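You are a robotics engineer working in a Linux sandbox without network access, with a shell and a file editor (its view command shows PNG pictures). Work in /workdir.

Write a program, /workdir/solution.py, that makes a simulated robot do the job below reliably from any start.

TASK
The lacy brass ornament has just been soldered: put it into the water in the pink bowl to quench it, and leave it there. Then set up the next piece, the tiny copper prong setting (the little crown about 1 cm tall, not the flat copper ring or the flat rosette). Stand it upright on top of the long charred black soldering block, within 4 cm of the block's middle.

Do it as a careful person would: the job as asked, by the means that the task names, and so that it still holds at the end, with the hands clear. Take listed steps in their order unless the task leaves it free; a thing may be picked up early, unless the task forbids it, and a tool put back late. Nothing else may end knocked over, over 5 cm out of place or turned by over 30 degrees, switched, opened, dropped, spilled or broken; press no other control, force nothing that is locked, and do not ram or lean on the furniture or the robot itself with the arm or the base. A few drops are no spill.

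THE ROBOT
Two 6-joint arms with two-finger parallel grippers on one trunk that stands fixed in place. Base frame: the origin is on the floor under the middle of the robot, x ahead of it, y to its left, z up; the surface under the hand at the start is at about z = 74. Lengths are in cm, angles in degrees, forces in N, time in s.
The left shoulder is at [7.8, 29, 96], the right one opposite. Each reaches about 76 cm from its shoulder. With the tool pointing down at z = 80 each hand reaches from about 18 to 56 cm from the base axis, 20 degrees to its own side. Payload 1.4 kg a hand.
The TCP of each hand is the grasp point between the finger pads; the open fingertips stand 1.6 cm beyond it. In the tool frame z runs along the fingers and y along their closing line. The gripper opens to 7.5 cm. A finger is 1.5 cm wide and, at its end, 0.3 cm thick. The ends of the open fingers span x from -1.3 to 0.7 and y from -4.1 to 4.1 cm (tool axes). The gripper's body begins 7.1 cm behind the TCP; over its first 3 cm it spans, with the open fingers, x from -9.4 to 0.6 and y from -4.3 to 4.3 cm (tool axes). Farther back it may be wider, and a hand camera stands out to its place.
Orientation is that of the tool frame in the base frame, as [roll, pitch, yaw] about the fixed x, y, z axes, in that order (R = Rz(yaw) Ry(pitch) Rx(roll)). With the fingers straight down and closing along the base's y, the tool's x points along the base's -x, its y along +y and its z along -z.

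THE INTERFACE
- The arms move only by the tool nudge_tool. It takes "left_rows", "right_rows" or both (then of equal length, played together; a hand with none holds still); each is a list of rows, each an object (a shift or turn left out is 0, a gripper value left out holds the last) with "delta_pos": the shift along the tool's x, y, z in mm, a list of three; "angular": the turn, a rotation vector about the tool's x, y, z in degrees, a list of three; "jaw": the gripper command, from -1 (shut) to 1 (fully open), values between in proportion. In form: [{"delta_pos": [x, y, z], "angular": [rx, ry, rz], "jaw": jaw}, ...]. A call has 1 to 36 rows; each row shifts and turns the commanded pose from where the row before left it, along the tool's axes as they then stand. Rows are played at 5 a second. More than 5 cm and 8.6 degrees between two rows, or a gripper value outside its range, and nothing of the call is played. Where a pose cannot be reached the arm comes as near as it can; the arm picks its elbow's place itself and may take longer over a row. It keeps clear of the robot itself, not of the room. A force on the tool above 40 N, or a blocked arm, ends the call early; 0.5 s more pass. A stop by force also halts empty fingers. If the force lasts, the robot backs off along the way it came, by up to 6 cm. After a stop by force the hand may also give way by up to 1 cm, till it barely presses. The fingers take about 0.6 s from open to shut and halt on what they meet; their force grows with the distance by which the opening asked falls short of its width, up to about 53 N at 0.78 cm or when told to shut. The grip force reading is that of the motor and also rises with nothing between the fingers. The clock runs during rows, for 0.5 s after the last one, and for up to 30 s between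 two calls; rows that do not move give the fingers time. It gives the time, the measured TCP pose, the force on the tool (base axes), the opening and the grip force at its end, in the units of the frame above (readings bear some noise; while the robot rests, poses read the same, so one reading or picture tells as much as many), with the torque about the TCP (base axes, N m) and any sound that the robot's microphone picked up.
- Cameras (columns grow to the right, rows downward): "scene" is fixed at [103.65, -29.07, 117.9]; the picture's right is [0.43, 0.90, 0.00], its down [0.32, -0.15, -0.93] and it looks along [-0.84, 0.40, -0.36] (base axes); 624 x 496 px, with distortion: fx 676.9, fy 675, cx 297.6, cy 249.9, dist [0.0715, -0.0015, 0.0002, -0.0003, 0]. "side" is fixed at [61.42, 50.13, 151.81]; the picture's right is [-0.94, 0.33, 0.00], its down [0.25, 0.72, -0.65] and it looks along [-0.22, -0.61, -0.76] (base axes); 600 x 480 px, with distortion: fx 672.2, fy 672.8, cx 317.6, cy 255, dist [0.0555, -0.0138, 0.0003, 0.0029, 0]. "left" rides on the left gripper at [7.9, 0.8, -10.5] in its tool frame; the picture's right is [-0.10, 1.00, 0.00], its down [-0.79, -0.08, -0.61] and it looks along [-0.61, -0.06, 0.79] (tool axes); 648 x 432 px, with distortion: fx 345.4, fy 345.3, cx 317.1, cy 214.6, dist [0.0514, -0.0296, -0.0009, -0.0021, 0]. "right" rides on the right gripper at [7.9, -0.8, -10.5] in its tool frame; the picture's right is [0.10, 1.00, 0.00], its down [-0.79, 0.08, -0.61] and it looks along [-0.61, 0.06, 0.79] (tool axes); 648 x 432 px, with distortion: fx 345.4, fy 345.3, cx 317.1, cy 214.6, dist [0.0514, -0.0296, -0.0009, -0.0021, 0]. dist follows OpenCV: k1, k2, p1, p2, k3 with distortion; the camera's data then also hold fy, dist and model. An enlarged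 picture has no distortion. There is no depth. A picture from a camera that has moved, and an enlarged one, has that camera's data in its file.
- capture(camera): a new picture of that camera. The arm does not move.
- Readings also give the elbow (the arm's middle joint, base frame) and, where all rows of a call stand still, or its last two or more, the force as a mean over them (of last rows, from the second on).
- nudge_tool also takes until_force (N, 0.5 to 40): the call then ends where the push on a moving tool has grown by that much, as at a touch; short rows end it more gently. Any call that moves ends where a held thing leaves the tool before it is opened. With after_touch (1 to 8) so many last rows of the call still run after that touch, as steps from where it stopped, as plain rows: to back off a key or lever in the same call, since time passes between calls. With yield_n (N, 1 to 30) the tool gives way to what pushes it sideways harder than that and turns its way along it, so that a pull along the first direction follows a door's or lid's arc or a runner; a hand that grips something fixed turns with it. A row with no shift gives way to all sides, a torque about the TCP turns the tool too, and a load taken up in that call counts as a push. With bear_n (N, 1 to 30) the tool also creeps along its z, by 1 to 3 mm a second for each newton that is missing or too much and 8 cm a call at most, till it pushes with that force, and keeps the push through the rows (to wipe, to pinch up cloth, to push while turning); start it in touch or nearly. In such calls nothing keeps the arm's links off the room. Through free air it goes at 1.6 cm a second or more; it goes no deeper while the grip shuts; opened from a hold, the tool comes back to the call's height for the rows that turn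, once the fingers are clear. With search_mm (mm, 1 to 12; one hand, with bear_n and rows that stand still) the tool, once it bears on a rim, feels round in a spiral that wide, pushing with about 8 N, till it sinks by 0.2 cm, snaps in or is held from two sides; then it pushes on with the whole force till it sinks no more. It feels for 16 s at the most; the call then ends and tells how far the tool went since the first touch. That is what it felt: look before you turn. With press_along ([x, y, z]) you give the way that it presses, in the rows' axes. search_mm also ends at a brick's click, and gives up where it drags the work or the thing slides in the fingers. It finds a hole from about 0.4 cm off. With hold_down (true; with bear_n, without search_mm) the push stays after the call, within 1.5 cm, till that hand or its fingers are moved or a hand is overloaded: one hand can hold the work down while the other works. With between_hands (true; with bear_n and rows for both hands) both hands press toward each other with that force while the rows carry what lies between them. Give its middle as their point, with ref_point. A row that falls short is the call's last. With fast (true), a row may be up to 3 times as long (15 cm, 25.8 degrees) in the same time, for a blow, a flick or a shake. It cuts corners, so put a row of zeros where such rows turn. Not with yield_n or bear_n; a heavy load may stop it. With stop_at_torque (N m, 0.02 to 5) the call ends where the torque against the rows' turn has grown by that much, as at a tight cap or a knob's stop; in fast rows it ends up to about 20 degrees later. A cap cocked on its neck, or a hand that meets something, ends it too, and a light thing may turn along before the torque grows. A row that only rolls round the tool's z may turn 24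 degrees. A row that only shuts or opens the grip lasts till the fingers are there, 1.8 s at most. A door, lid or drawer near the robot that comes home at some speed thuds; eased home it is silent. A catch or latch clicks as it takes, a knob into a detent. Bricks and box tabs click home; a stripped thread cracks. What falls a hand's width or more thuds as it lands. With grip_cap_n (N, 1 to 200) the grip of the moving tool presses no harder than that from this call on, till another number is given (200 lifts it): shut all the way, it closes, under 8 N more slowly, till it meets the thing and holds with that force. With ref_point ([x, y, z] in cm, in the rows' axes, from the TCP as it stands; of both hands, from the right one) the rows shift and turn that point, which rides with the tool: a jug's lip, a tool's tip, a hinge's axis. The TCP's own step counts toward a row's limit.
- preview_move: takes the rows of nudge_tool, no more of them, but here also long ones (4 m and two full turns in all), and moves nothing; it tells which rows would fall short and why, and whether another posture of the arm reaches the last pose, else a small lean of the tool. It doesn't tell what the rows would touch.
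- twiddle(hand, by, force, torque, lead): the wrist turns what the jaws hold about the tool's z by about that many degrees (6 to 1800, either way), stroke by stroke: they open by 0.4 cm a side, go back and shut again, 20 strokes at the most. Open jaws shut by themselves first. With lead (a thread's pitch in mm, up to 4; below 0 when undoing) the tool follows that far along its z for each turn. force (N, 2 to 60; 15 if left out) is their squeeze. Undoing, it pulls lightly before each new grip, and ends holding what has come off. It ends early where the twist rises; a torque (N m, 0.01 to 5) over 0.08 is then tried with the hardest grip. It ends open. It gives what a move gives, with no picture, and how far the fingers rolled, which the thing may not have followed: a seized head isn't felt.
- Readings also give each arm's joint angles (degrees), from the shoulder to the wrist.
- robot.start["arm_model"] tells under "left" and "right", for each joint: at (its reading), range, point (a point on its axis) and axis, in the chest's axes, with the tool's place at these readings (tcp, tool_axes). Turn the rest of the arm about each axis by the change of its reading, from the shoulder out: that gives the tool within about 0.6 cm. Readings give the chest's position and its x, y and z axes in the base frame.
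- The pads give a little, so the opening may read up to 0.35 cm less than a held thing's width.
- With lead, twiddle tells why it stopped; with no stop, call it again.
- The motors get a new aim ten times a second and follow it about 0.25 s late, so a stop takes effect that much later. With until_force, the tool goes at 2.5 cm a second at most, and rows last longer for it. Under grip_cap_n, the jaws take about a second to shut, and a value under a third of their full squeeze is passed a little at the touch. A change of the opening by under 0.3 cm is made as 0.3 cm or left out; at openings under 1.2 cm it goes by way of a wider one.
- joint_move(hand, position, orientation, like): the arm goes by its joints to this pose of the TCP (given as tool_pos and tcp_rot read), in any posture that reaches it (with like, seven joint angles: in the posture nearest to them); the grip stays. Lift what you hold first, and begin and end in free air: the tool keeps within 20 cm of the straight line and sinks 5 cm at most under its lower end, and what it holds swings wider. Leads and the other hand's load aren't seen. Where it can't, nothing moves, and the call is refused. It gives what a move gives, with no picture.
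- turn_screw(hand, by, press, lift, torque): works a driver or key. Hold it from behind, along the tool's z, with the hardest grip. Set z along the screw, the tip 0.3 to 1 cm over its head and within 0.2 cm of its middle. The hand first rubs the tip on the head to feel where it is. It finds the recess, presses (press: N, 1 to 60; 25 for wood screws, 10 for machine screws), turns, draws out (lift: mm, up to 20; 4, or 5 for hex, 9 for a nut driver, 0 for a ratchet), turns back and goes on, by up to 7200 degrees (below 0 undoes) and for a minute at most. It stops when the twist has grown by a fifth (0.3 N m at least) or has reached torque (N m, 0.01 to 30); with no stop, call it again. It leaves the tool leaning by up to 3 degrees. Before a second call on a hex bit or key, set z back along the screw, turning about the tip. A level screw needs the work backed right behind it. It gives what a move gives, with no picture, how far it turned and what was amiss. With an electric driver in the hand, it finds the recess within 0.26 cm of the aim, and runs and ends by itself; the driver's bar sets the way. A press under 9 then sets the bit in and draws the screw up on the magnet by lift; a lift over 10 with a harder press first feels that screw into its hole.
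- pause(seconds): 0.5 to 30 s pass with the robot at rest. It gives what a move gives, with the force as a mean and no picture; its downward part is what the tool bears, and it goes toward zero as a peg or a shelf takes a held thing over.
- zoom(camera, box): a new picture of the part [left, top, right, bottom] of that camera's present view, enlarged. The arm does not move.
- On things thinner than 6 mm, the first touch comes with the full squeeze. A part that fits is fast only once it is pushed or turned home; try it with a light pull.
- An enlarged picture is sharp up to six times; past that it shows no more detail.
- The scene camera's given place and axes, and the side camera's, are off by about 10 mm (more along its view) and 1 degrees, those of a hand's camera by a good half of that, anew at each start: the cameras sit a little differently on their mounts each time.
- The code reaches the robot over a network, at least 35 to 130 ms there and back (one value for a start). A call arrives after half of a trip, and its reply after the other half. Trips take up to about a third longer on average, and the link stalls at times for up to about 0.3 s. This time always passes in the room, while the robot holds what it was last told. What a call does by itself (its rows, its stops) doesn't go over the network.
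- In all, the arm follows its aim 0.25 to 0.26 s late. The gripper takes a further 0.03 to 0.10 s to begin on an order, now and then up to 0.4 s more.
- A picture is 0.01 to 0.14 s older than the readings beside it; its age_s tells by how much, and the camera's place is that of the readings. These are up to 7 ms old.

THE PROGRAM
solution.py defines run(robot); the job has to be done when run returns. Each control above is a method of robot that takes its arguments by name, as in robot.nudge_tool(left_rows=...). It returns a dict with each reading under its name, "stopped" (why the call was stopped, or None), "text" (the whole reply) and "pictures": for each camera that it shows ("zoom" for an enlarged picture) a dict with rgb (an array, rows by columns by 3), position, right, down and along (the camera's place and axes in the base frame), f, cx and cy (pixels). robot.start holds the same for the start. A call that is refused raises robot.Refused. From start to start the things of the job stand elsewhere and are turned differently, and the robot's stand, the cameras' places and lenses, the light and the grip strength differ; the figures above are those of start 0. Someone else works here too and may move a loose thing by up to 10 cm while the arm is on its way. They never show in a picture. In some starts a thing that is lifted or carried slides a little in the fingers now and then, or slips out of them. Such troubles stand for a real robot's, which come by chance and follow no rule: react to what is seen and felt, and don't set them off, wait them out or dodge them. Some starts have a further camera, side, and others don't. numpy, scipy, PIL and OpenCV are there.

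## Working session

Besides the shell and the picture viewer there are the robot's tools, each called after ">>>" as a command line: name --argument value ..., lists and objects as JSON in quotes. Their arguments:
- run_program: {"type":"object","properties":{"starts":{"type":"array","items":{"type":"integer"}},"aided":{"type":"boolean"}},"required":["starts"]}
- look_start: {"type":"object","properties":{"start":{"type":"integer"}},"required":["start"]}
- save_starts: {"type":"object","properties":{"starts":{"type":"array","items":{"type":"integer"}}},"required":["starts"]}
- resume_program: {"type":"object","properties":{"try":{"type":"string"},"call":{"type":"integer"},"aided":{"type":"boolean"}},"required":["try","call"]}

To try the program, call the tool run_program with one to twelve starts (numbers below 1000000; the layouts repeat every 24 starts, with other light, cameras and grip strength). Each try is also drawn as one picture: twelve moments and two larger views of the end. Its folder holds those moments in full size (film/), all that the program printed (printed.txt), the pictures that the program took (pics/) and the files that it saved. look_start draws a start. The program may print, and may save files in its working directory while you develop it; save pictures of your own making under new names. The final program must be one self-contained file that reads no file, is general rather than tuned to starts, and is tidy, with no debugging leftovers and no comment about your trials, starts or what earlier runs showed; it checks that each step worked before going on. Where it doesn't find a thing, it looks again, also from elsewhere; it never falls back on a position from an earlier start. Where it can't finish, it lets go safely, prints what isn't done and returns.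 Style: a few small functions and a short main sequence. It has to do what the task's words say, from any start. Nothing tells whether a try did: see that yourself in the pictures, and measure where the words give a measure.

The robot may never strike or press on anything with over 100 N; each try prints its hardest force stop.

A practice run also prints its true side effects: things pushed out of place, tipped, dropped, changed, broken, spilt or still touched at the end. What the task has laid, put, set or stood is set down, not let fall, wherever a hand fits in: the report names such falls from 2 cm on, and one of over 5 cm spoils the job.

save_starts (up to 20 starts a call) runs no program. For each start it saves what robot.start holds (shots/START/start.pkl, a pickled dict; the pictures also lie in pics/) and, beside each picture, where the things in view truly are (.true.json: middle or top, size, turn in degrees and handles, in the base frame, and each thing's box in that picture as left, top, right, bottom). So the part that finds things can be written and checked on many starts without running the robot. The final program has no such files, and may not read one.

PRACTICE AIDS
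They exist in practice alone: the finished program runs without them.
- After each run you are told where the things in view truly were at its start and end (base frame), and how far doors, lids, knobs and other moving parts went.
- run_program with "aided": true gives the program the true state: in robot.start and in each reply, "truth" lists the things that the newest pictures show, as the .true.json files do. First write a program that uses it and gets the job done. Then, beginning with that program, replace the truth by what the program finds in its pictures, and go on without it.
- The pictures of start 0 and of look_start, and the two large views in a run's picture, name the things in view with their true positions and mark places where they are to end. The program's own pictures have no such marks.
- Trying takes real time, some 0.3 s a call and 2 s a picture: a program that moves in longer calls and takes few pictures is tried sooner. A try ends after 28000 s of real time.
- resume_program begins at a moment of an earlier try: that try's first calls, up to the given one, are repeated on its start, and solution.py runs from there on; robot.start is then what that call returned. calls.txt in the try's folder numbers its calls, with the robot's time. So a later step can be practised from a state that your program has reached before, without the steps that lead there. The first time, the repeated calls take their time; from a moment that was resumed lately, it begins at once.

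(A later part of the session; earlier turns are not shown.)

View /workdir/dev/a.png

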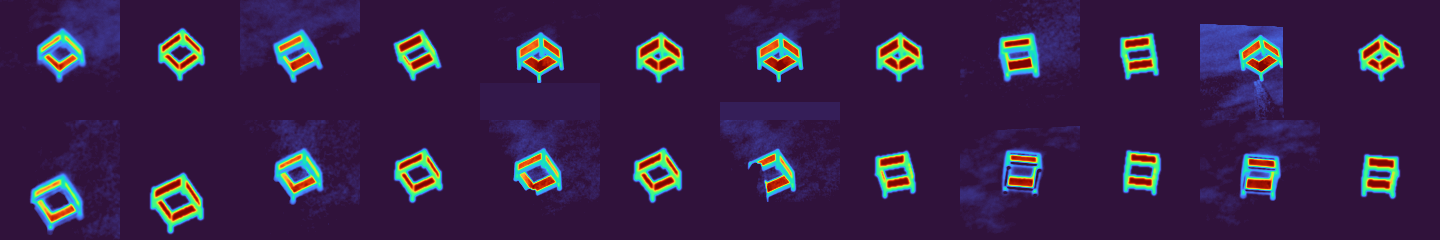

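```bash
cd /workdir && ls -la . dev runs && cat dev/aided1.py && cat dev/wrap.py
```

```text
.:
total 36
drwxr-xr-x  7 agent agent 4096 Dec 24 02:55 .
drwxr-xr-x 22 root  root  4096 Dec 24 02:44 ..
drwxr-xr-x  2 agent agent 4096 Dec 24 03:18 dev
drwxr-xr-x  2 agent agent 4096 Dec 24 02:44 pics
drwxr-xr-x 11 agent agent 4096 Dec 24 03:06 runs
drwxr-xr-x 26 agent agent 4096 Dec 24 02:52 shots
-rw-r--r--  1 agent agent 6538 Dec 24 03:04 solution.py
drwxr-xr-x  3 agent agent 4096 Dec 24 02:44 start0

dev:
total 27648
drwxr-xr-x 2 agent agent    4096 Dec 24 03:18 .
drwxr-xr-x 7 agent agent    4096 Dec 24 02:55 ..
-rw-r--r-- 1 agent agent  193325 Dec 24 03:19 a.png
-rw-r--r-- 1 agent agent    5776 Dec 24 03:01 aided1.py
-rw-r--r-- 1 agent agent  338427 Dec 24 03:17 cal.pkl
-rw-r--r-- 1 agent agent     568 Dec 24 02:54 cams.py
-rw-r--r-- 1 agent agent    1155 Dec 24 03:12 errfit.py
-rw-r--r-- 1 agent agent    1589 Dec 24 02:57 exp_head.py
-rw-r--r-- 1 agent agent    1613 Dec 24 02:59 grip.py
-rw-r--r-- 1 agent agent    2268 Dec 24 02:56 gt.py
-rw-r--r-- 1 agent agent     679 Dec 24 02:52 lay.py
-rw-r--r-- 1 agent agent 4575401 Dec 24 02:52 m0.png
-rw-r--r-- 1 agent agent 4581344 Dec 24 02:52 m1.png
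-rw-r--r-- 1 agent agent 4594124 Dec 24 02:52 m2.png
-rw-r--r-- 1 agent agent 4573036 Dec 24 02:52 m3.png
-rw-r--r-- 1 agent agent 4714601 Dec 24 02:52 m4.png
-rw-r--r-- 1 agent agent 4629785 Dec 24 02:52 m5.png
-rw-r--r-- 1 agent agent     860 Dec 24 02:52 mont.py
-rw-r--r-- 1 agent agent     957 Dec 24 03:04 show.py
-rw-r--r-- 1 agent agent     970 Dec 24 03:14 t2.py
-rw-r--r-- 1 agent agent     422 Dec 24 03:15 t3.py
-rw-r--r-- 1 agent agent    1655 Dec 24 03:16 t4.py
-rw-r--r-- 1 agent agent     908 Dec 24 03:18 t5.py
-rw-r--r-- 1 agent agent    4314 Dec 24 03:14 v1.py
-rw-r--r-- 1 agent agent    2965 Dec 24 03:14 v2.py
-rw-r--r-- 1 agent agent    2921 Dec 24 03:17 v3.py
-rw-r--r-- 1 agent agent    3006 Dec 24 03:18 v4.py
-rw-r--r-- 1 agent agent     762 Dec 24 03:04 wrap.py

runs:
total 44
drwxr-xr-x 11 agent agent 4096 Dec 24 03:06 .
drwxr-xr-x  7 agent agent 4096 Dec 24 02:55 ..
drwxr-xr-x  4 agent agent 4096 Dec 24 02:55 003_start0
drwxr-xr-x  4 agent agent 4096 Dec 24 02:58 004_start0
drwxr-xr-x  4 agent agent 4096 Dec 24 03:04 005_start0
drwxr-xr-x  4 agent agent 4096 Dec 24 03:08 006_start10
drwxr-xr-x  4 agent agent 4096 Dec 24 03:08 006_start14
drwxr-xr-x  4 agent agent 4096 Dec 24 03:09 006_start15
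drwxr-xr-x  4 agent agent 4096 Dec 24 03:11 006_start2
drwxr-xr-x  4 agent agent 4096 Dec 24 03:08 006_start23
drwxr-xr-x  4 agent agent 4096 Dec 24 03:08 006_start7
import numpy as np
from scipy.spatial.transform import Rotation
np.set_printoptions(precision=2,suppress=True,linewidth=200)
UP=np.array([0,0,1.])
TABLE=74.
def orient(yaw,tilt):
    return Rotation.from_euler('yz',[-tilt,yaw],degrees=True).as_matrix()@np.diag([-1.,1,-1])
def tip_of(R): return np.array([0.1,0,1.6])
class Arm:
    def __init__(s,robot,hand):
        s.robot,s.hand=robot,hand; s.read(robot.start); s.aim,s.aimR=s.pos.copy(),s.R.copy()
        s.base=np.array(robot.start['arm_model'][hand]['point'][0][:2])
    def read(s,r):
        s.r=r; h=s.hand
        s.pos=np.array(r[h+'_tool_pos'],float); s.R=Rotation.from_euler('xyz',r[h+'_tcp_rot'],degrees=True).as_matrix(); s.width=r[h+'_gripper_width']
    def play(s,rows,**k):
        r=s.robot.nudge_tool(**{s.hand+'_rows':rows},**k); s.read(r)
        if r['stopped']: print('STOPPED',r['stopped']); s.aim,s.aimR=s.pos.copy(),s.R.copy()
        return r
    def move(s,p,R=None,step=2.5,tag=None):
        p=np.array(p,float); R=s.aimR if R is None else R
        w=Rotation.from_matrix(s.aimR.T@R).as_rotvec(); d=p-s.aim
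        n=int(min(36,max(1,np.ceil(np.linalg.norm(d)/step),np.ceil(np.degrees(np.linalg.norm(w))/6))))
        rows=[dict(delta_pos=((s.aimR@Rotation.from_rotvec(w*k/n).as_matrix()).T@d/n*10).tolist(),angular=np.degrees(w/n).tolist()) for k in range(n)]
        s.aim,s.aimR=p,R; r=s.play(rows)
        if tag: print(f'{tag:8}',s.hand[0],'pos',s.pos,'lag',s.pos-p,'F',r[s.hand+'_ft_force'],'w',s.width,r[s.hand+'_finger_force'])
    def jaw(s,w,**k):
        r=s.play([dict(jaw=w/3.75-1)]+[{}]*3,**k); print('jaw',w,'->',s.width,r[s.hand+'_finger_force'])
    def az(s,p): d=p[:2]-s.base; return np.degrees(np.arctan2(d[1],d[0]))
    def reaches(s,p,R):
        w=p+R@[-4.3,0,-16.65]; e=np.r_[w[:2]-s.base,0]; r=np.linalg.norm(e); e/=r
        lean=np.arctan2(R[:,2]@e,-R[2,2])
        a,b=r-2-7.4*np.sin(lean),w[2]-96+7.4*np.cos(lean); D=np.hypot(a,b)
        if D>50.9: return False
        fore=np.arctan2(b,a)-np.arccos((D*D+25.2**2-26.4**2)/(2*D*25.2))
        roll=np.degrees(np.arctan2(np.cross(e,-R[:,0])[2],e@-R[:,0]))
        return np.degrees(fore-lean)<9 and abs(roll)<110
    def look(s):
        r=s.robot.capture(camera=s.hand); return r
    def zoom(s,box): return s.robot.zoom(camera=s.hand,box=box)
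    def lower(s,goal,floor):
        moving=False
        while s.aim[2]>floor:
            z=s.pos[2]
            s.move(np.r_[s.aim[:2]+0.5*(goal[:2]-s.pos[:2]),s.aim[2]-0.4],tag='lower')
            if z-s.pos[2]<0.12 and moving: return True
            moving|=z-s.pos[2]>0.2
def run(robot):
    L,Rt=Arm(robot,'left'),Arm(robot,'right')
    T={}
    def tr(r,*names):
        for t in r.get('truth',[]): T[t['name']]=t
        for n in names: print('   truth',n,[T[n][k] for k in ('centre','yaw','tilt')])
    tr(robot.start)
    O,B,C,K='brass filigree ornament','pink quench bowl','copper prong setting','charred soldering block'
    cen=lambda n:np.array(T[n]['centre'])
    for p,y,t in (([32,18,99],0,0),([38,14,97],-10,12),([38,4,97],-15,20),([34,8,95],0,0)):
        print(L.reaches(np.array(p),orient(y,t)));L.move(p,orient(y,t),tag='survey') if p[1]>10 or Rt.pos[1]<-25 else (Rt.move([28,-34,99],orient(0,0)),L.move(p,orient(y,t),tag='survey')); tr(L.look())
    L.move([28,30,99],orient(0,0),tag='park')
    for p,y,t in (([32,-18,99],0,0),([38,-14,97],10,12),([38,-4,97],15,20),([34,-8,95],0,0)):
        Rt.move(p,orient(y,t),tag='survey'); tr(Rt.look())
    a=Rt
    b=cen(B); bt=next(t for t in range(0,40,2) if all(a.reaches(np.r_[b[:2],z],orient(a.az(b),t)) for z in (76,85)))
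    o=cen(O); yaw=(T[O]['yaw']-a.az(o)+90)%180-90+a.az(o); R=orient(yaw,min(bt,10)); print('bowl tilt',bt,'yaw',yaw)
    for dz in (9,5,2.5):
        o=cen(O); g=np.r_[o[:2],77.7]-R@[-0.2,0,1.6]
        a.move(g+dz*UP,R,tag='hover'); tr(a.look(),O)
    while a.pos[2]>g[2]+0.15:
        a.move(np.r_[a.aim[:2]+0.5*(g-a.pos)[:2],a.aim[2]-min(0.8,a.pos[2]-g[2])],tag='down')
        if a.aim[2]<g[2]-2: break
    tr(a.look(),O); a.zoom([200,90,440,250])
    a.jaw(0,grip_cap_n=15); tr(a.look(),O)
    a.move(a.pos+5.5*UP,step=1,tag='lift'); tr(a.look(),O,B)
    b=cen(B); R=orient(a.az(b),bt); g=np.r_[b[:2],74.5]-R@[-0.2,0,1.6]
    a.move(np.r_[g[:2],a.aim[2]],R,step=1.5,tag='carry'); tr(a.look(),O,B)
    a.move(g+1.5*UP,step=1,tag='in'); a.lower(g,g[2]-3); tr(a.look(),O)
    a.jaw(min(7.5,a.width+1.5)); tr(a.look(),O)
    a.move(a.pos+10*UP,step=1.5,tag='out'); tr(a.look(),O)
    a.move([42,-12,95],orient(15,15),tag='back'); tr(a.look(),O,B)
    a.move([28,-34,99],orient(0,0),tag='park')
    a=L; a.jaw(3.2)
    a.move([38,14,97],orient(-10,12)); tr(a.look(),C)
    c=cen(C); yaw=a.az(c)+10; t=next(t for t in range(0,40,2) if all(a.reaches(np.r_[c[:2],z],orient(yaw,t)) for z in (76,83))); R=orient(yaw,t); print('crown tilt',t,yaw)
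    for dz in (8,4,1.5):
        c=cen(C); g=np.r_[c[:2],74]-R@[0.2,0,1.6]
        a.move(g+dz*UP,R,tag='hover'); tr(a.look(),C); a.zoom([220,20,420,220] if dz>2 else [256,110,364,202])
    a.lower(g,g[2]-3); tr(a.look(),C); a.zoom([256,120,364,212]); z0=a.pos[2]; print('touch z err',a.pos[2]-g[2])
    a.move(a.aim+0.5*UP); a.jaw(0,grip_cap_n=12); tr(a.look(),C); a.zoom([256,120,364,212])
    a.move(a.pos+6*UP,step=1,tag='lift'); tr(a.look(),C); a.zoom([256,120,364,212])
    k=cen(K); R=orient(-9,t); g=np.r_[k[:2],77.4]-R@[0.2,0,1.6]
    a.move(np.r_[g[:2],a.aim[2]],R,step=1.5,tag='carry'); tr(a.look(),C)
    a.move(g+0.7*UP,step=1); a.lower(g,g[2]-3); tr(a.look(),C); a.zoom([256,120,364,212]); print('touch z err',a.pos[2]-g[2])
    a.move(a.aim+0.5*UP); a.jaw(3); tr(a.look(),C)
    a.move(a.pos+6*UP,step=1,tag='out'); tr(a.look(),C); a.zoom([220,20,420,220])
    a.move([34,8,95],orient(0,0)); tr(a.look(),C,O,K,B)


# ---- development wrapper ----
_run = run
def run(robot):
    import pickle, traceback, contextlib, sys
    log = [('start', {}, robot.start)]
    class Spy:
        start = robot.start
        Refused = robot.Refused
        def __getattr__(self, name):
            def call(**k):
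                r = getattr(robot, name)(**k)
                log.append((name, k, r))
                return r
            return call
    try:
        with open('out.txt', 'w') as f, contextlib.redirect_stdout(f):
            _run(Spy())
    except Exception:
        traceback.print_exc(file=sys.stdout)
    finally:
        pickle.dump(log, open('log.pkl', 'wb'))
    print(''.join(l for l in open('out.txt') if l.startswith(('STOP', 'touch', 'Not', 'Done', '!')))[:1500])
```

```bash
cd /workdir && for f in v1 v2 v3 v4 t5 show lay mont; do echo "=========== $f"; cat dev/$f.py; done; nproc; free -g
```

```text
=========== v1
import sys; sys.path.insert(0,'/workdir/dev')
import numpy as np, cv2, pickle, itertools
from scipy.spatial.transform import Rotation
from scipy.optimize import least_squares
from mont import mont
np.set_printoptions(precision=2,suppress=True,linewidth=200)
TABLE=74.
def rot(v): return Rotation.from_rotvec(v).as_matrix()
class View:
    def __init__(s,pic,t,R):
        s.rgb=pic['rgb']; s.K=np.array([[pic['f'],0,pic['cx']],[0,pic.get('fy',pic['f']),pic['cy']],[0,0,1.]]); s.D=np.array(pic.get('dist',np.zeros(5)),float); s.t,s.R=t,R
    def project(s,X):
        Y=(np.asarray(X,float)-s.t)@s.R; z=np.maximum(Y[...,2],1e-3); x=np.clip(Y[...,0]/z,-1.5,1.5); y=np.clip(Y[...,1]/z,-1.5,1.5)
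        k1,k2,p1,p2,k3=s.D; r=x*x+y*y; g=1+r*(k1+r*(k2+r*k3))
        return np.stack([s.K[0,0]*(x*g+2*p1*x*y+p2*(r+2*x*x))+s.K[0,2], s.K[1,1]*(y*g+2*p2*x*y+p1*(r+2*y*y))+s.K[1,2]],-1)
    def rays(s,uv):
        n=cv2.undistortPoints(np.asarray(uv,float).reshape(-1,1,2),s.K,s.D)[:,0]
        return np.c_[n,np.ones(len(n))]
    def hit(s,uv,z):
        d=s.rays(uv)@s.R.T; return s.t+d*((z-s.t[2])/d[:,2:])
    def top(s,img,G): 
        u=s.project(G).astype('f'); return cv2.remap(img,u[...,0],u[...,1],cv2.INTER_LINEAR)
def grid(c,half,scale,z):
    a=np.arange(-half,half,1/scale); X,Y=np.meshgrid(a+c[0],a+c[1],indexing='ij'); return np.dstack([X,Y,np.full_like(X,z)])
def frames(run):
    L=pickle.load(open(f'/workdir/runs/{run}/log.pkl','rb')); out=[]; last=L[0][2]
    for i,(n,k,r) in enumerate(L):
        if 'left_tool_pos' in r: last=r
        if n in('capture','zoom'):
            h=k['camera']; p=list(r['pictures'].values())[0]
            out.append(dict(i=i,hand=h,pic=p,zoom=n=='zoom',pos=np.array(last[h+'_tool_pos']),R=Rotation.from_euler('xyz',last[h+'_tcp_rot'],degrees=True).as_matrix(),w=last[h+'_gripper_width'],truth={t['name']:t for t in r.get('truth',[])}))
    return out
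def mount(f):
    p=f['pic']; return f['R'].T@(p['position']-f['pos']), Rotation.from_matrix(f['R'].T@np.c_[p['right'],p['down'],p['along']]).as_matrix()
PROFILE=np.array([[1.6,-.3,.25],[1.0,-.85,.34],[0,-1.7,.53],[-1,-2.35,.73],[-4,-4.4,1.95],[-5.5,-10,2.7],[-6.5,-10,2.7]])
def finger(side,w,n=7):
    return np.array([[x,side*(w/2+y),z] for z,back,thick in PROFILE[:n] for x in (.7,back) for y in (0,thick)])
def edges(img,blur,soft):
    img=cv2.GaussianBlur(img.astype('f'),(0,0),blur); g=np.dstack(np.gradient(img)); return g/(np.linalg.norm(g,axis=2,keepdims=True)+soft)
def find_tips(pics,eye,M,w,dbg=None):
    S=3; bright=cv2.resize(np.log(np.max([p['rgb'] for p in pics],axis=(0,3))+10.).astype('f'),None,fx=S,fy=S,interpolation=cv2.INTER_CUBIC)
    E=edges(bright,2,0.02); x=np.zeros(6)
    for it in range(2):
        v=View(pics[0],eye+x[:3],M@rot(x[3:])); tips=[];X=[];scs=[]
        for side in (-1,1):
            P=finger(side,w,4); u=v.project(P)*S+1; tip=u[:2].mean(0); X.append(P[:2].mean(0))
            m=np.zeros((40*S,80*S),'u1'); o=np.array([40,6])*S
            cv2.fillConvexPoly(m,cv2.convexHull(np.int32((u-tip+o)*16)),1,cv2.LINE_8,4)
            k=-np.dstack(np.gradient(cv2.GaussianBlur(m.astype('f'),(0,0),1.5))); k*=np.linspace(2,0.3,len(k),dtype='f')[:,None,None]
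            x0,y0=np.int32(tip-o)-60*S
            sc=cv2.matchTemplate(E[y0:y0+160*S,x0:x0+200*S],k/np.linalg.norm(k,axis=2).sum(),cv2.TM_CCORR); _,mx,_,loc=cv2.minMaxLoc(sc); at=np.array(loc)+[x0,y0]+o; tips.append((at-1)/S); scs.append(mx)
            if dbg is not None and it:
                uu=u-tip+at; im=np.uint8(np.clip(np.exp(bright)*1.5,0,255)); im=cv2.cvtColor(im,cv2.COLOR_GRAY2BGR); cv2.polylines(im,[cv2.convexHull(np.int32(uu))],True,(0,0,255)); a,b=at; dbg.append(im[b-20:b+100,a-70:a+70])
        s=least_squares(lambda x:np.r_[(View(pics[0],eye+x[:3],M@rot(x[3:])).project(X)-tips).ravel()/.5,x[:3]/.5,x[3:]/.01],np.zeros(6)); x=s.x
    s.sc=np.array(scs)
    return eye+s.x[:3],M@rot(s.x[3:]),s
RUNS=['005_start0']+[f'006_start{s}' for s in (2,7,10,14,15,23)]
if __name__=='__main__':
    dbg=[]
    for run in RUNS:
        F=frames(run)
        for js in ((0,1,2,3),(4,5,6,7)):
            eye,M=mount(F[js[0]]); e,M2,s=find_tips([F[j]['pic'] for j in js],eye,M,7.5,dbg); print(run,F[js[0]]['hand'],s.x[:3],np.degrees(s.x[3:]),s.fun[:4],s.sc)
    cv2.imwrite('/workdir/dev/a.png',mont(dbg,12))
=========== v2
from v1 import *
import time
def hand_mask(pic,eye,M,w):
    v=View(pic,eye,M); m=np.zeros(pic['rgb'].shape[:2],'u1')
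    body=np.array([[x,y,z] for x in (.9,-9.4) for y in (-6.6,6.6) for z in (-6.3,-8)])
    for P in (finger(-1,w,4),finger(1,w,4),finger(-1,w)[12:],finger(1,w)[12:],body):
        cv2.fillConvexPoly(m,cv2.convexHull(np.int32(v.project(P))),1)
    k=int(pic['f']/50)|1
    return cv2.dilate(m,np.ones((k,k),'u1'))
class Cal: pass
def view(f,c,x=np.zeros(6)):
    R=f['R']@rot(x[:3]); v=View(f['pic'],f['pos']+x[3:]+R@c.eye,R@c.M); v.free=1-hand_mask(f['pic'],c.eye,c.M,f['w']); return v
sift=cv2.SIFT_create(contrastThreshold=0.01)
def features(v):
    G=grid([50,0],32,12,TABLE); g=np.log(cv2.cvtColor(v.rgb,cv2.COLOR_RGB2GRAY)+10.).astype('f'); T=v.top(g,G); ok=cv2.erode(v.top(v.free,G),np.ones((9,9),'u1'))
    T=np.uint8(np.clip(128+150*(T-cv2.GaussianBlur(T,(0,0),15)),0,255))
    kp,d=sift.detectAndCompute(T,ok); ij=np.array([k.pt[::-1] for k in kp]); X=np.c_[G[0,0,:2]+ij/12,np.full(len(ij),TABLE)]
    return X,d
def matches(V):
    Fs=[features(v) for v in V]; out=[]
    for a,b in itertools.combinations(range(len(V)),2):
        m=[p for p,q in cv2.BFMatcher().knnMatch(Fs[a][1],Fs[b][1],k=2) if p.distance<0.8*q.distance]
        A=Fs[a][0][[p.queryIdx for p in m]]; B=Fs[b][0][[p.trainIdx for p in m]]; ok=np.linalg.norm(A-B,axis=1)<4; A,B=A[ok],B[ok]
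        if len(A)<12: continue
        H,inl=cv2.findHomography(A[:,:2].copy(),B[:,:2].copy(),cv2.RANSAC,0.1); inl=inl[:,0]>0
        out.append((a,b,V[a].rays(V[a].project(A[inl])),V[b].rays(V[b].project(B[inl]))))
    return out
def solve(Fr,c,Ms,own=(0.005,0.15)):
    n=len(Fr)
    def poses(x):
        o=[]
        for k,f in enumerate(Fr):
            y=x[:6]+x[6+6*k:12+6*k]; R=f['R']@rot(y[:3]); o.append((f['pos']+y[3:]+R@c.eye,R@c.M))
        return o
    def res(x):
        P=poses(x); r=[]
        for a,b,ra,rb in Ms:
            d=ra@P[a][1].T; X=P[a][0]+d*((TABLE-P[a][0][2])/d[:,2:]); Y=(X-P[b][0])@P[b][1]; e=(Y[:,:2]/Y[:,2:]-rb[:,:2]).ravel()*345/0.7
            r.append(e/(1+e*e)**.25)
        return np.r_[np.concatenate(r),x[:3]/.05,x[3:6]/.6,(x[6:].reshape(-1,6)/np.repeat(own,3)).ravel()]
    s=least_squares(res,np.zeros(6+6*n)); return s.x[:6],s.x[6:].reshape(-1,6),s
def calib(F,js):
    c=Cal(); eye,M=mount(F[js[0]]); c.eye,c.M,_=find_tips([F[j]['pic'] for j in js],eye,M,7.5)
    Fr=[F[j] for j in js]; Ms=matches([view(f,c) for f in Fr]); c.x,c.own,s=solve(Fr,c,Ms); c.n=[len(m[2]) for m in Ms]; c.rms=np.median(abs(s.fun)); return c
if __name__=='__main__':
    C={}
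    for run in RUNS:
        F=frames(run)
        for js in ((0,1,2,3),(4,5,6,7)):
            t=time.time(); c=calib(F,js); C[run,F[js[0]]['hand']]=vars(c)
            print(run,F[js[0]]['hand'][0],'rot',np.degrees(c.x[:3]),'pos',c.x[3:],'own',np.degrees(c.own[:,:3]).std(0),c.own[:,3:].std(0),c.n,round(c.rms,2),round(time.time()-t,1))
    pickle.dump(C,open('cal.pkl','wb'))
=========== v3
from v2 import *
def matches(V):
    Fs=[features(v) for v in V]; ia=[];ra=[]
    for a,b in itertools.combinations(range(len(V)),2):
        m=[p for p,q in cv2.BFMatcher().knnMatch(Fs[a][1],Fs[b][1],k=2) if p.distance<0.7*q.distance]
        A=Fs[a][0][[p.queryIdx for p in m]]; B=Fs[b][0][[p.trainIdx for p in m]]; ok=np.linalg.norm(A-B,axis=1)<4
        if ok.sum()<5: continue
        ia+=[(a,b)]*ok.sum(); ra.append(np.stack([V[a].rays(V[a].project(A[ok])),V[b].rays(V[b].project(B[ok]))],1))
    return np.array(ia),np.concatenate(ra)
def solve(Fr,c,I,rays,own=(0.01,0.25),verbose=False):
    n=len(Fr); Rs=np.array([f['R'] for f in Fr]); ps=np.array([f['pos'] for f in Fr]); rays=rays/np.linalg.norm(rays,axis=2,keepdims=True)
    def cross(x):
        y=x[:6]+x[6:].reshape(-1,6); R=Rs@rot(y[:,:3]); t=(ps+y[:,3:]+R@c.eye)[I]; d=np.einsum('nkij,nkj->nki',(R@c.M)[I],rays)
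        b=t[:,1]-t[:,0]; nrm=np.cross(d[:,0],d[:,1]); 
        miss=(nrm*b).sum(1)/np.linalg.norm(np.cross(b,d[:,0]+d[:,1]),axis=1)*2
        s=(np.cross(b,d[:,1])*nrm).sum(1)/(nrm*nrm).sum(1)
        return t[:,0]+s[:,None]*d[:,0],miss,np.linalg.norm(nrm,axis=1)
    sig=np.r_[[.05]*3,[.6]*3,np.tile(np.repeat(own,3),n)]
    def soft(e): return np.sign(e)*np.sqrt(np.log1p(e*e))
    def res(x,on,px):
        X,miss,par=cross(x); return np.r_[soft(miss*345/px),soft((X[on,2]-TABLE)*par[on]*345/30/px),x/sig*2]
    x=np.zeros(6+6*n); on=np.zeros(len(I),bool)
    for px in (5,1): x=least_squares(res,x,args=(on,px),x_scale=sig,ftol=1e-4).x
    X,miss,par=cross(x); good=(abs(miss)*345<1)&(par>0.12)
    best=max(((np.sum(good&(abs(h-z)<0.3)),z,sx,sy) for sx in np.arange(-.1,.101,.01) for sy in np.arange(-.1,.101,.01) for h in [X[:,2]-sx*(X[:,0]-45)-sy*X[:,1]] for z in np.arange(72,76,.2)))
    on=good&(abs(X[:,2]-best[2]*(X[:,0]-45)-best[3]*X[:,1]-best[1])<0.4); x1=x.copy()
    for px in (3,1): x=least_squares(res,x,args=(on,px),x_scale=sig,ftol=1e-4).x
    X,miss,par=cross(x)
    if verbose: print('   stage1',np.degrees(x1[:3]),np.array(best),'n',len(I),good.sum(),on.sum(),'miss',np.median(abs(miss))*345,'zres',np.median(abs(X[on,2]-74)))
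    return x[:6],x[6:].reshape(-1,6),X[(abs(miss)*345<1)&(par>.12)]
def calib(F,js,verbose=False):
    c=Cal(); eye,M=mount(F[js[0]]); c.eye,c.M,_=find_tips([F[j]['pic'] for j in js],eye,M,7.5)
    Fr=[F[j] for j in js]; c.x,c.own,c.X=solve(Fr,c,*matches([view(f,c) for f in Fr]),verbose=verbose); return c
if __name__=='__main__':
    C={}
    for run in RUNS:
        F=frames(run)
        for js in ((0,1,2,3),(4,5,6,7)):
            t=time.time(); c=calib(F,js,True); C[run,F[js[0]]['hand']]=vars(c)
            z=c.X[:,2]; b=c.X[(z>76.7)&(z<78)]
            print(run,F[js[0]]['hand'][0],'rot',np.degrees(c.x[:3]),'pos',c.x[3:],'own',np.degrees(c.own[:,:3]).std(0),c.own[:,3:].std(0),'block z',np.median(b[:,2]).round(2),round(time.time()-t,1))
    pickle.dump(C,open('cal.pkl','wb'))
=========== v4
from t5 import *
from scipy.optimize import minimize
def crown_model(h=.49,pr=.065,rr=.055,zt=.6,zb=.06,H=.9,cop=.4,hr=None,hw=None):
    x,y,z=np.mgrid[-.6:.6:.02,-.6:.6:.02,0:1:.02].reshape(3,-1); a,b=np.maximum(abs(x),abs(y)),np.minimum(abs(x),abs(y))
    hr=hr or h; hw=hw or h
    frame=(np.hypot(a-h,b-h)<pr)&(z<H)|(np.minimum(np.hypot(a-hr,z-zb),np.hypot(a-hr,z-zt))<rr)&(b<h)
    keep=frame|(abs(a-hw)<.015)&(z<zt)
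    return np.c_[x,y,z-.45][keep],np.where(frame,cop,1)[keep].astype('f')
MODEL=crown_model()
def draw(v,X,Q,model):
    P=X+model[0]@Q.T; o=np.argsort(-((P-v.t)@v.R[:,2])); u=np.clip(np.int32(v.project(P[o])+.5),0,119); im=np.zeros((120,120),'f'); im[u[:,1],u[:,0]]=model[1][o]
    return cv2.GaussianBlur(im,(0,0),1.)
def facing(v,X,scale=30,n=120):
    d=X-v.t; D=np.linalg.norm(d); z=d/D; x=np.cross(v.R[:,1],z); x/=np.linalg.norm(x)
    w=View(dict(rgb=None,f=scale*D,cx=n/2,cy=n/2),v.t,np.c_[x,np.cross(z,x),z])
    uv=np.dstack(np.meshgrid(np.arange(n),np.arange(n))); G=w.t+(w.rays(uv)@w.R.T).reshape(n,n,3); return w,G
def Rq(yaw,tip): return Rotation.from_euler('yz',[tip,yaw],degrees=True).as_matrix()
def fit_crown(v,X,model=MODEL,tips=(0,90,180)):
    w,G=facing(v,X); q=v.top(cv2.GaussianBlur(redness(v.rgb),(0,0),max(.3,.5*v.K[0,0]/w.K[0,0])),G); q=np.clip(q-np.median(q),0,.8); out=[]
    for tip in tips:
        best=(-1,)
        for yaw in range(0,360 if tip==90 else 90,15):
            _,s,_,loc=cv2.minMaxLoc(cv2.matchTemplate(q,draw(w,X,Rq(yaw,tip),model)[26:-26,26:-26],cv2.TM_CCOEFF_NORMED))
            best=max(best,(s,yaw,loc))
        s,yaw,loc=best; d=np.r_[(np.array(loc)-26)/30,0]; a,b=loc
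        def cost(p): return -np.corrcoef(draw(w,X+w.R@(d+p[:3]*[1,1,0])+(X+w.R@d-w.t)*p[2],Rq(yaw+p[3],tip),model)[b:b+68,a:a+68].ravel(),q[b:b+68,a:a+68].ravel())[0,1]
        r=minimize(cost,np.zeros(4),method='Nelder-Mead',options=dict(initial_simplex=np.vstack([np.zeros(4),np.diag([.04,.04,.05,7])]),maxfev=120)); p=r.x
        out.append((-r.fun,tip,X+w.R@(d+p[:3]*[1,1,0])+(X+w.R@d-w.t)*p[2],yaw+p[3]))
    return out,w,q
def blob_at(v,X):
    G=grid(X,3,10,X[2]); q=cv2.GaussianBlur(v.top(redness(v.rgb),G),(0,0),4); return G[np.unravel_index(q.argmax(),q.shape)]
if __name__=='__main__':
  ims=[]
  for run in RUNS:
    F=frames(run); c=getcal(run,'left')
    for j in (22,24,26,28,38):
        f=F[j]; v=view(f,c,c.x); t=f['truth'].get('copper prong setting')
        if not t: continue
        X=blob_at(v,np.array(t['centre'])); u=v.project(X)
        if not (60<u[0]<v.rgb.shape[1]-60 and 60<u[1]<v.rgb.shape[0]-60): continue
        t0=time.time(); o,w,q=fit_crown(v,X)
        if o[0][0]<.3: continue
        print(run,j,np.array([a[0] for a in o]),'err',o[0][2]-t['centre'],'yaw',round((o[0][3]-t['yaw']+45)%90-45),'dist',np.linalg.norm(X-v.t).round(1),round(time.time()-t0,1))
        ims.append(cv2.applyColorMap(np.uint8(np.hstack([q/.8,draw(w,o[0][2],Rq(o[0][3],0),MODEL)])*255),cv2.COLORMAP_TURBO))
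  cv2.imwrite('a.png',mont(ims[:12],6))
=========== t5
from v3 import *
C=pickle.load(open('cal.pkl','rb'))
def getcal(run,h):
    c=Cal(); c.__dict__.update(C[run,h]); return c
def redness(rgb):
    r=cv2.GaussianBlur(rgb.astype('f'),(0,0),0.8)+12; return np.log(r[...,0]/r[...,1])
if __name__=='__main__':
  ims=[]
  for run in RUNS:
    F=frames(run); c=getcal(run,'left')
    for j in (1,20,22,24,26,38):
        f=F[j]; v=view(f,c,c.x); t=f['truth'].get('copper prong setting')
        if not t: ims.append(np.zeros((120,240,3),'u1')); continue
        X=np.array(t['centre']); u=v.project(X); h=2.2*v.K[0,0]/np.linalg.norm(X-v.t)
        A=np.array([[60/h,0,60-u[0]*60/h],[0,60/h,60-u[1]*60/h]])
        im=cv2.warpAffine(v.rgb,A,(120,120)); q=cv2.warpAffine(redness(v.rgb),A,(120,120)); q-=np.median(q)
        ims.append(np.hstack([im[:,:,::-1],cv2.applyColorMap(np.uint8(np.clip(q*250+40,0,255)),cv2.COLORMAP_TURBO)]))
  cv2.imwrite('a.png',mont(ims,6))
=========== show
import pickle,cv2,sys,numpy as np
sys.path.insert(0,'/workdir/dev')
from mont import mont
def pics(run):
    L=pickle.load(open(f'/workdir/runs/{run}/log.pkl','rb'))
    return [(i,list(r['pictures'].values())[0],r,n,k) for i,(n,k,r) in enumerate(L) if n in('capture','zoom')]
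if __name__=='__main__':
    import glob,os
    run=os.path.basename(glob.glob('/workdir/runs/'+sys.argv[1]+'*')[0])
    P=pics(run); sel=eval('np.r_['+sys.argv[2]+']') if len(sys.argv)>2 else range(len(P))
    cols=int(sys.argv[3]) if len(sys.argv)>3 else 5
    ims=[]
    for j in sel:
        if j>=len(P): continue
        i,p,r,n,k=P[j]; im=p['rgb'][:,:,::-1].copy(); s=min(648/im.shape[1],432/im.shape[0])
        im=cv2.resize(im,None,fx=s,fy=s,interpolation=cv2.INTER_AREA); cv2.putText(im,f'{j} c{i}',(5,25),0,0.9,(0,255,0),2); ims.append(im)
    cv2.imwrite('/workdir/dev/a.png',mont(ims,cols,min(int(sys.argv[4]) if len(sys.argv)>4 else 1800,cols*648))); print(len(P))
=========== lay
import json,glob,pickle,sys
import numpy as np
def truth(s):
    T={}
    for f in glob.glob(f'/workdir/shots/{s}/pics/*.true.json'):
        for t in json.load(open(f))['things']: T[t['name']]=t
    return T
if __name__=='__main__':
  for s in range(24):
    T=truth(s); st=pickle.load(open(f'shots/{s}/start.pkl','rb'))
    print(s, list(st['pictures']), st['left_tool_pos'], st['right_tool_pos'], st['chest position'])
    for n in ['brass filigree ornament','pink quench bowl','copper prong setting','charred soldering block','round wooden block']:
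        t=T.get(n)
        print('    ',n, None if t is None else (t['centre'],t['size'],t['yaw'],t['tilt'],t['foot_top_z']))
=========== mont
import pickle,cv2,numpy as np,sys
def mont(ims,cols,w=None):
    h=max(i.shape[0] for i in ims); W=max(i.shape[1] for i in ims)
    rows=(len(ims)+cols-1)//cols
    M=np.zeros((rows*h,cols*W,3),np.uint8)
    for k,i in enumerate(ims):
        M[k//cols*h:k//cols*h+i.shape[0],k%cols*W:k%cols*W+i.shape[1]]=i
    if w: M=cv2.resize(M,(w,int(M.shape[0]*w/M.shape[1])),interpolation=cv2.INTER_AREA)
    return M
if __name__=='__main__':
  for g in range(6):
    ims=[]
    for s in range(g*4,g*4+4):
        st=pickle.load(open(f'shots/{s}/start.pkl','rb'))
        for c in ['right','left','scene']:
            im=st['pictures'][c]['rgb'][:,:,::-1].copy()
            im=cv2.resize(im,(int(im.shape[1]*432/im.shape[0]),432))
            cv2.putText(im,f'{s} {c}',(5,20),0,0.7,(0,255,0),2)
            ims.append(im)
    cv2.imwrite(f'dev/m{g}.png',mont(ims,3))
2
               total        used        free      shared  buff/cache   available
Mem:               3           0           3           0           0           3
Swap:              0           0           0
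```

```bash
cd /workdir && python3 dev/show.py 005 0,1,2,3,4,5,6,7,8,9,10,11 4 2000
```

```text
40
```

View /workdir/dev/a.png

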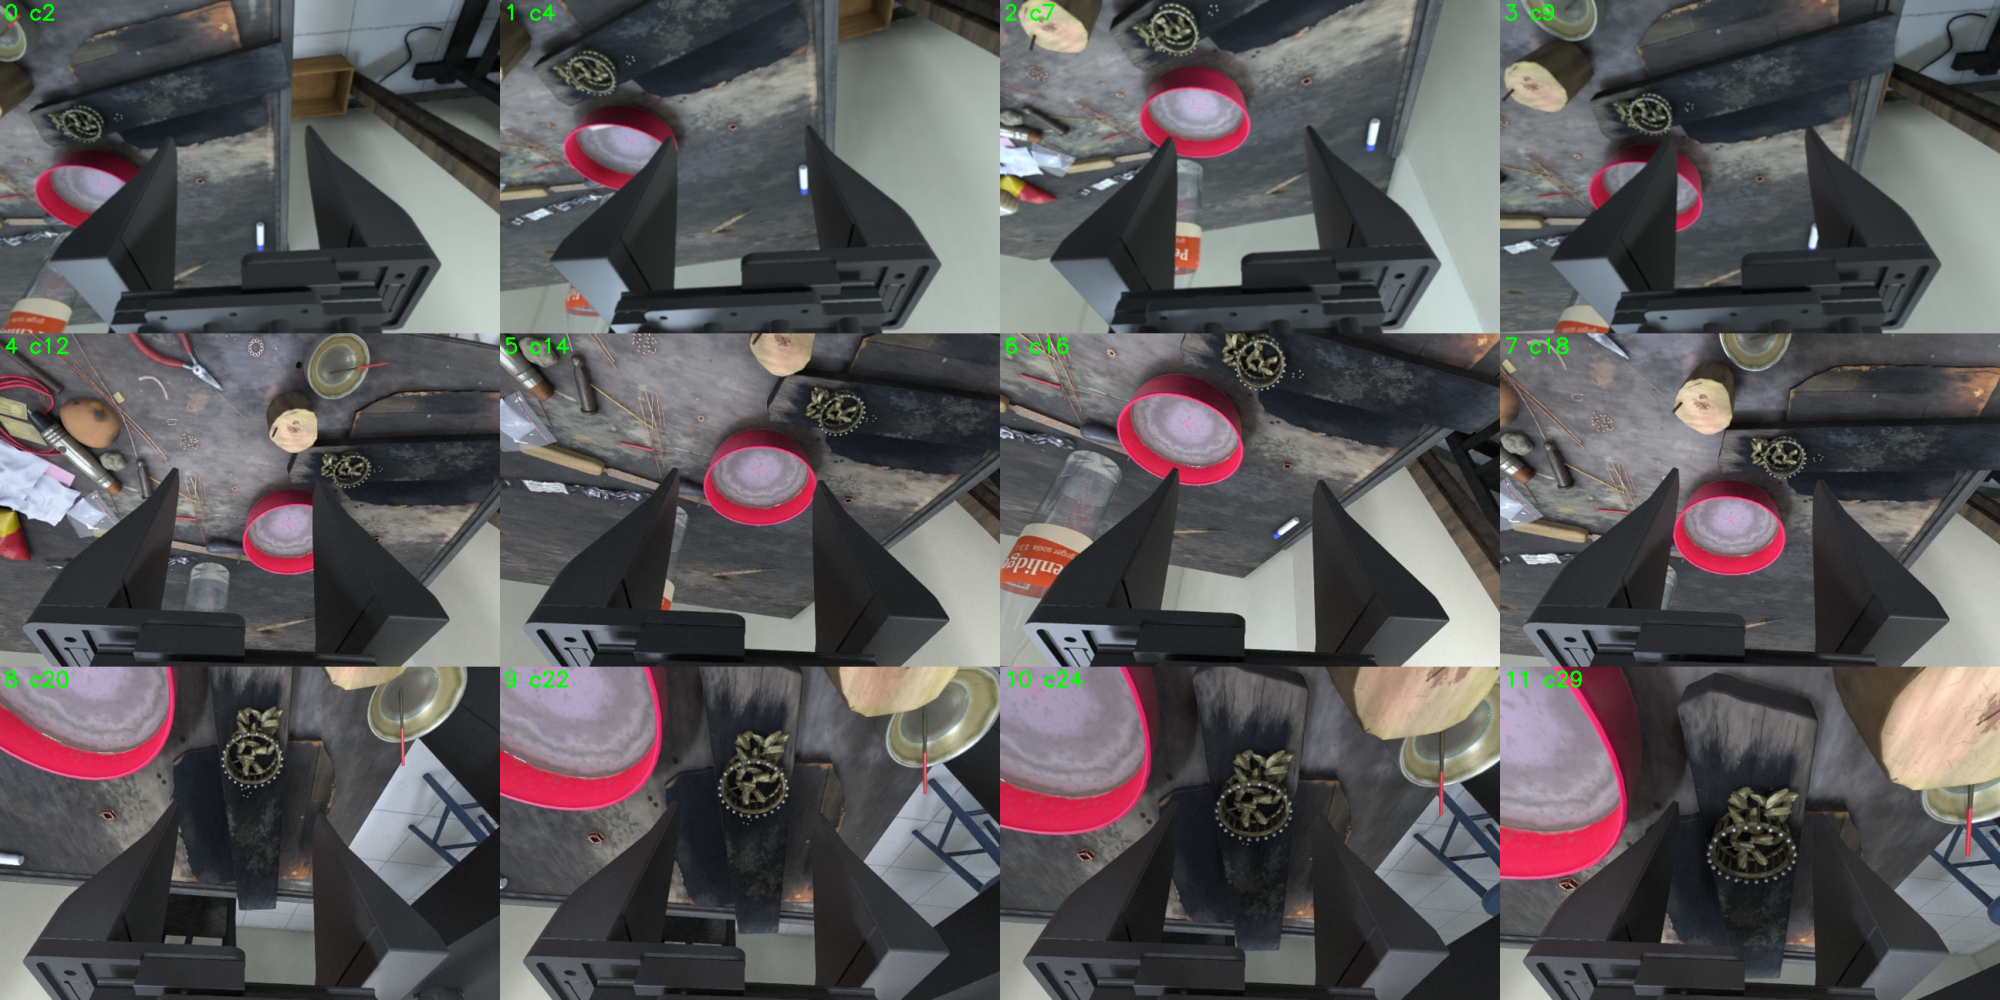

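```bash
cd /workdir && python3 dev/show.py 005 12,13,14,15,16,17,18,19,21,22,25,26,27,28,30,32,33,35,38,39 5 2000
```

```text
40
```

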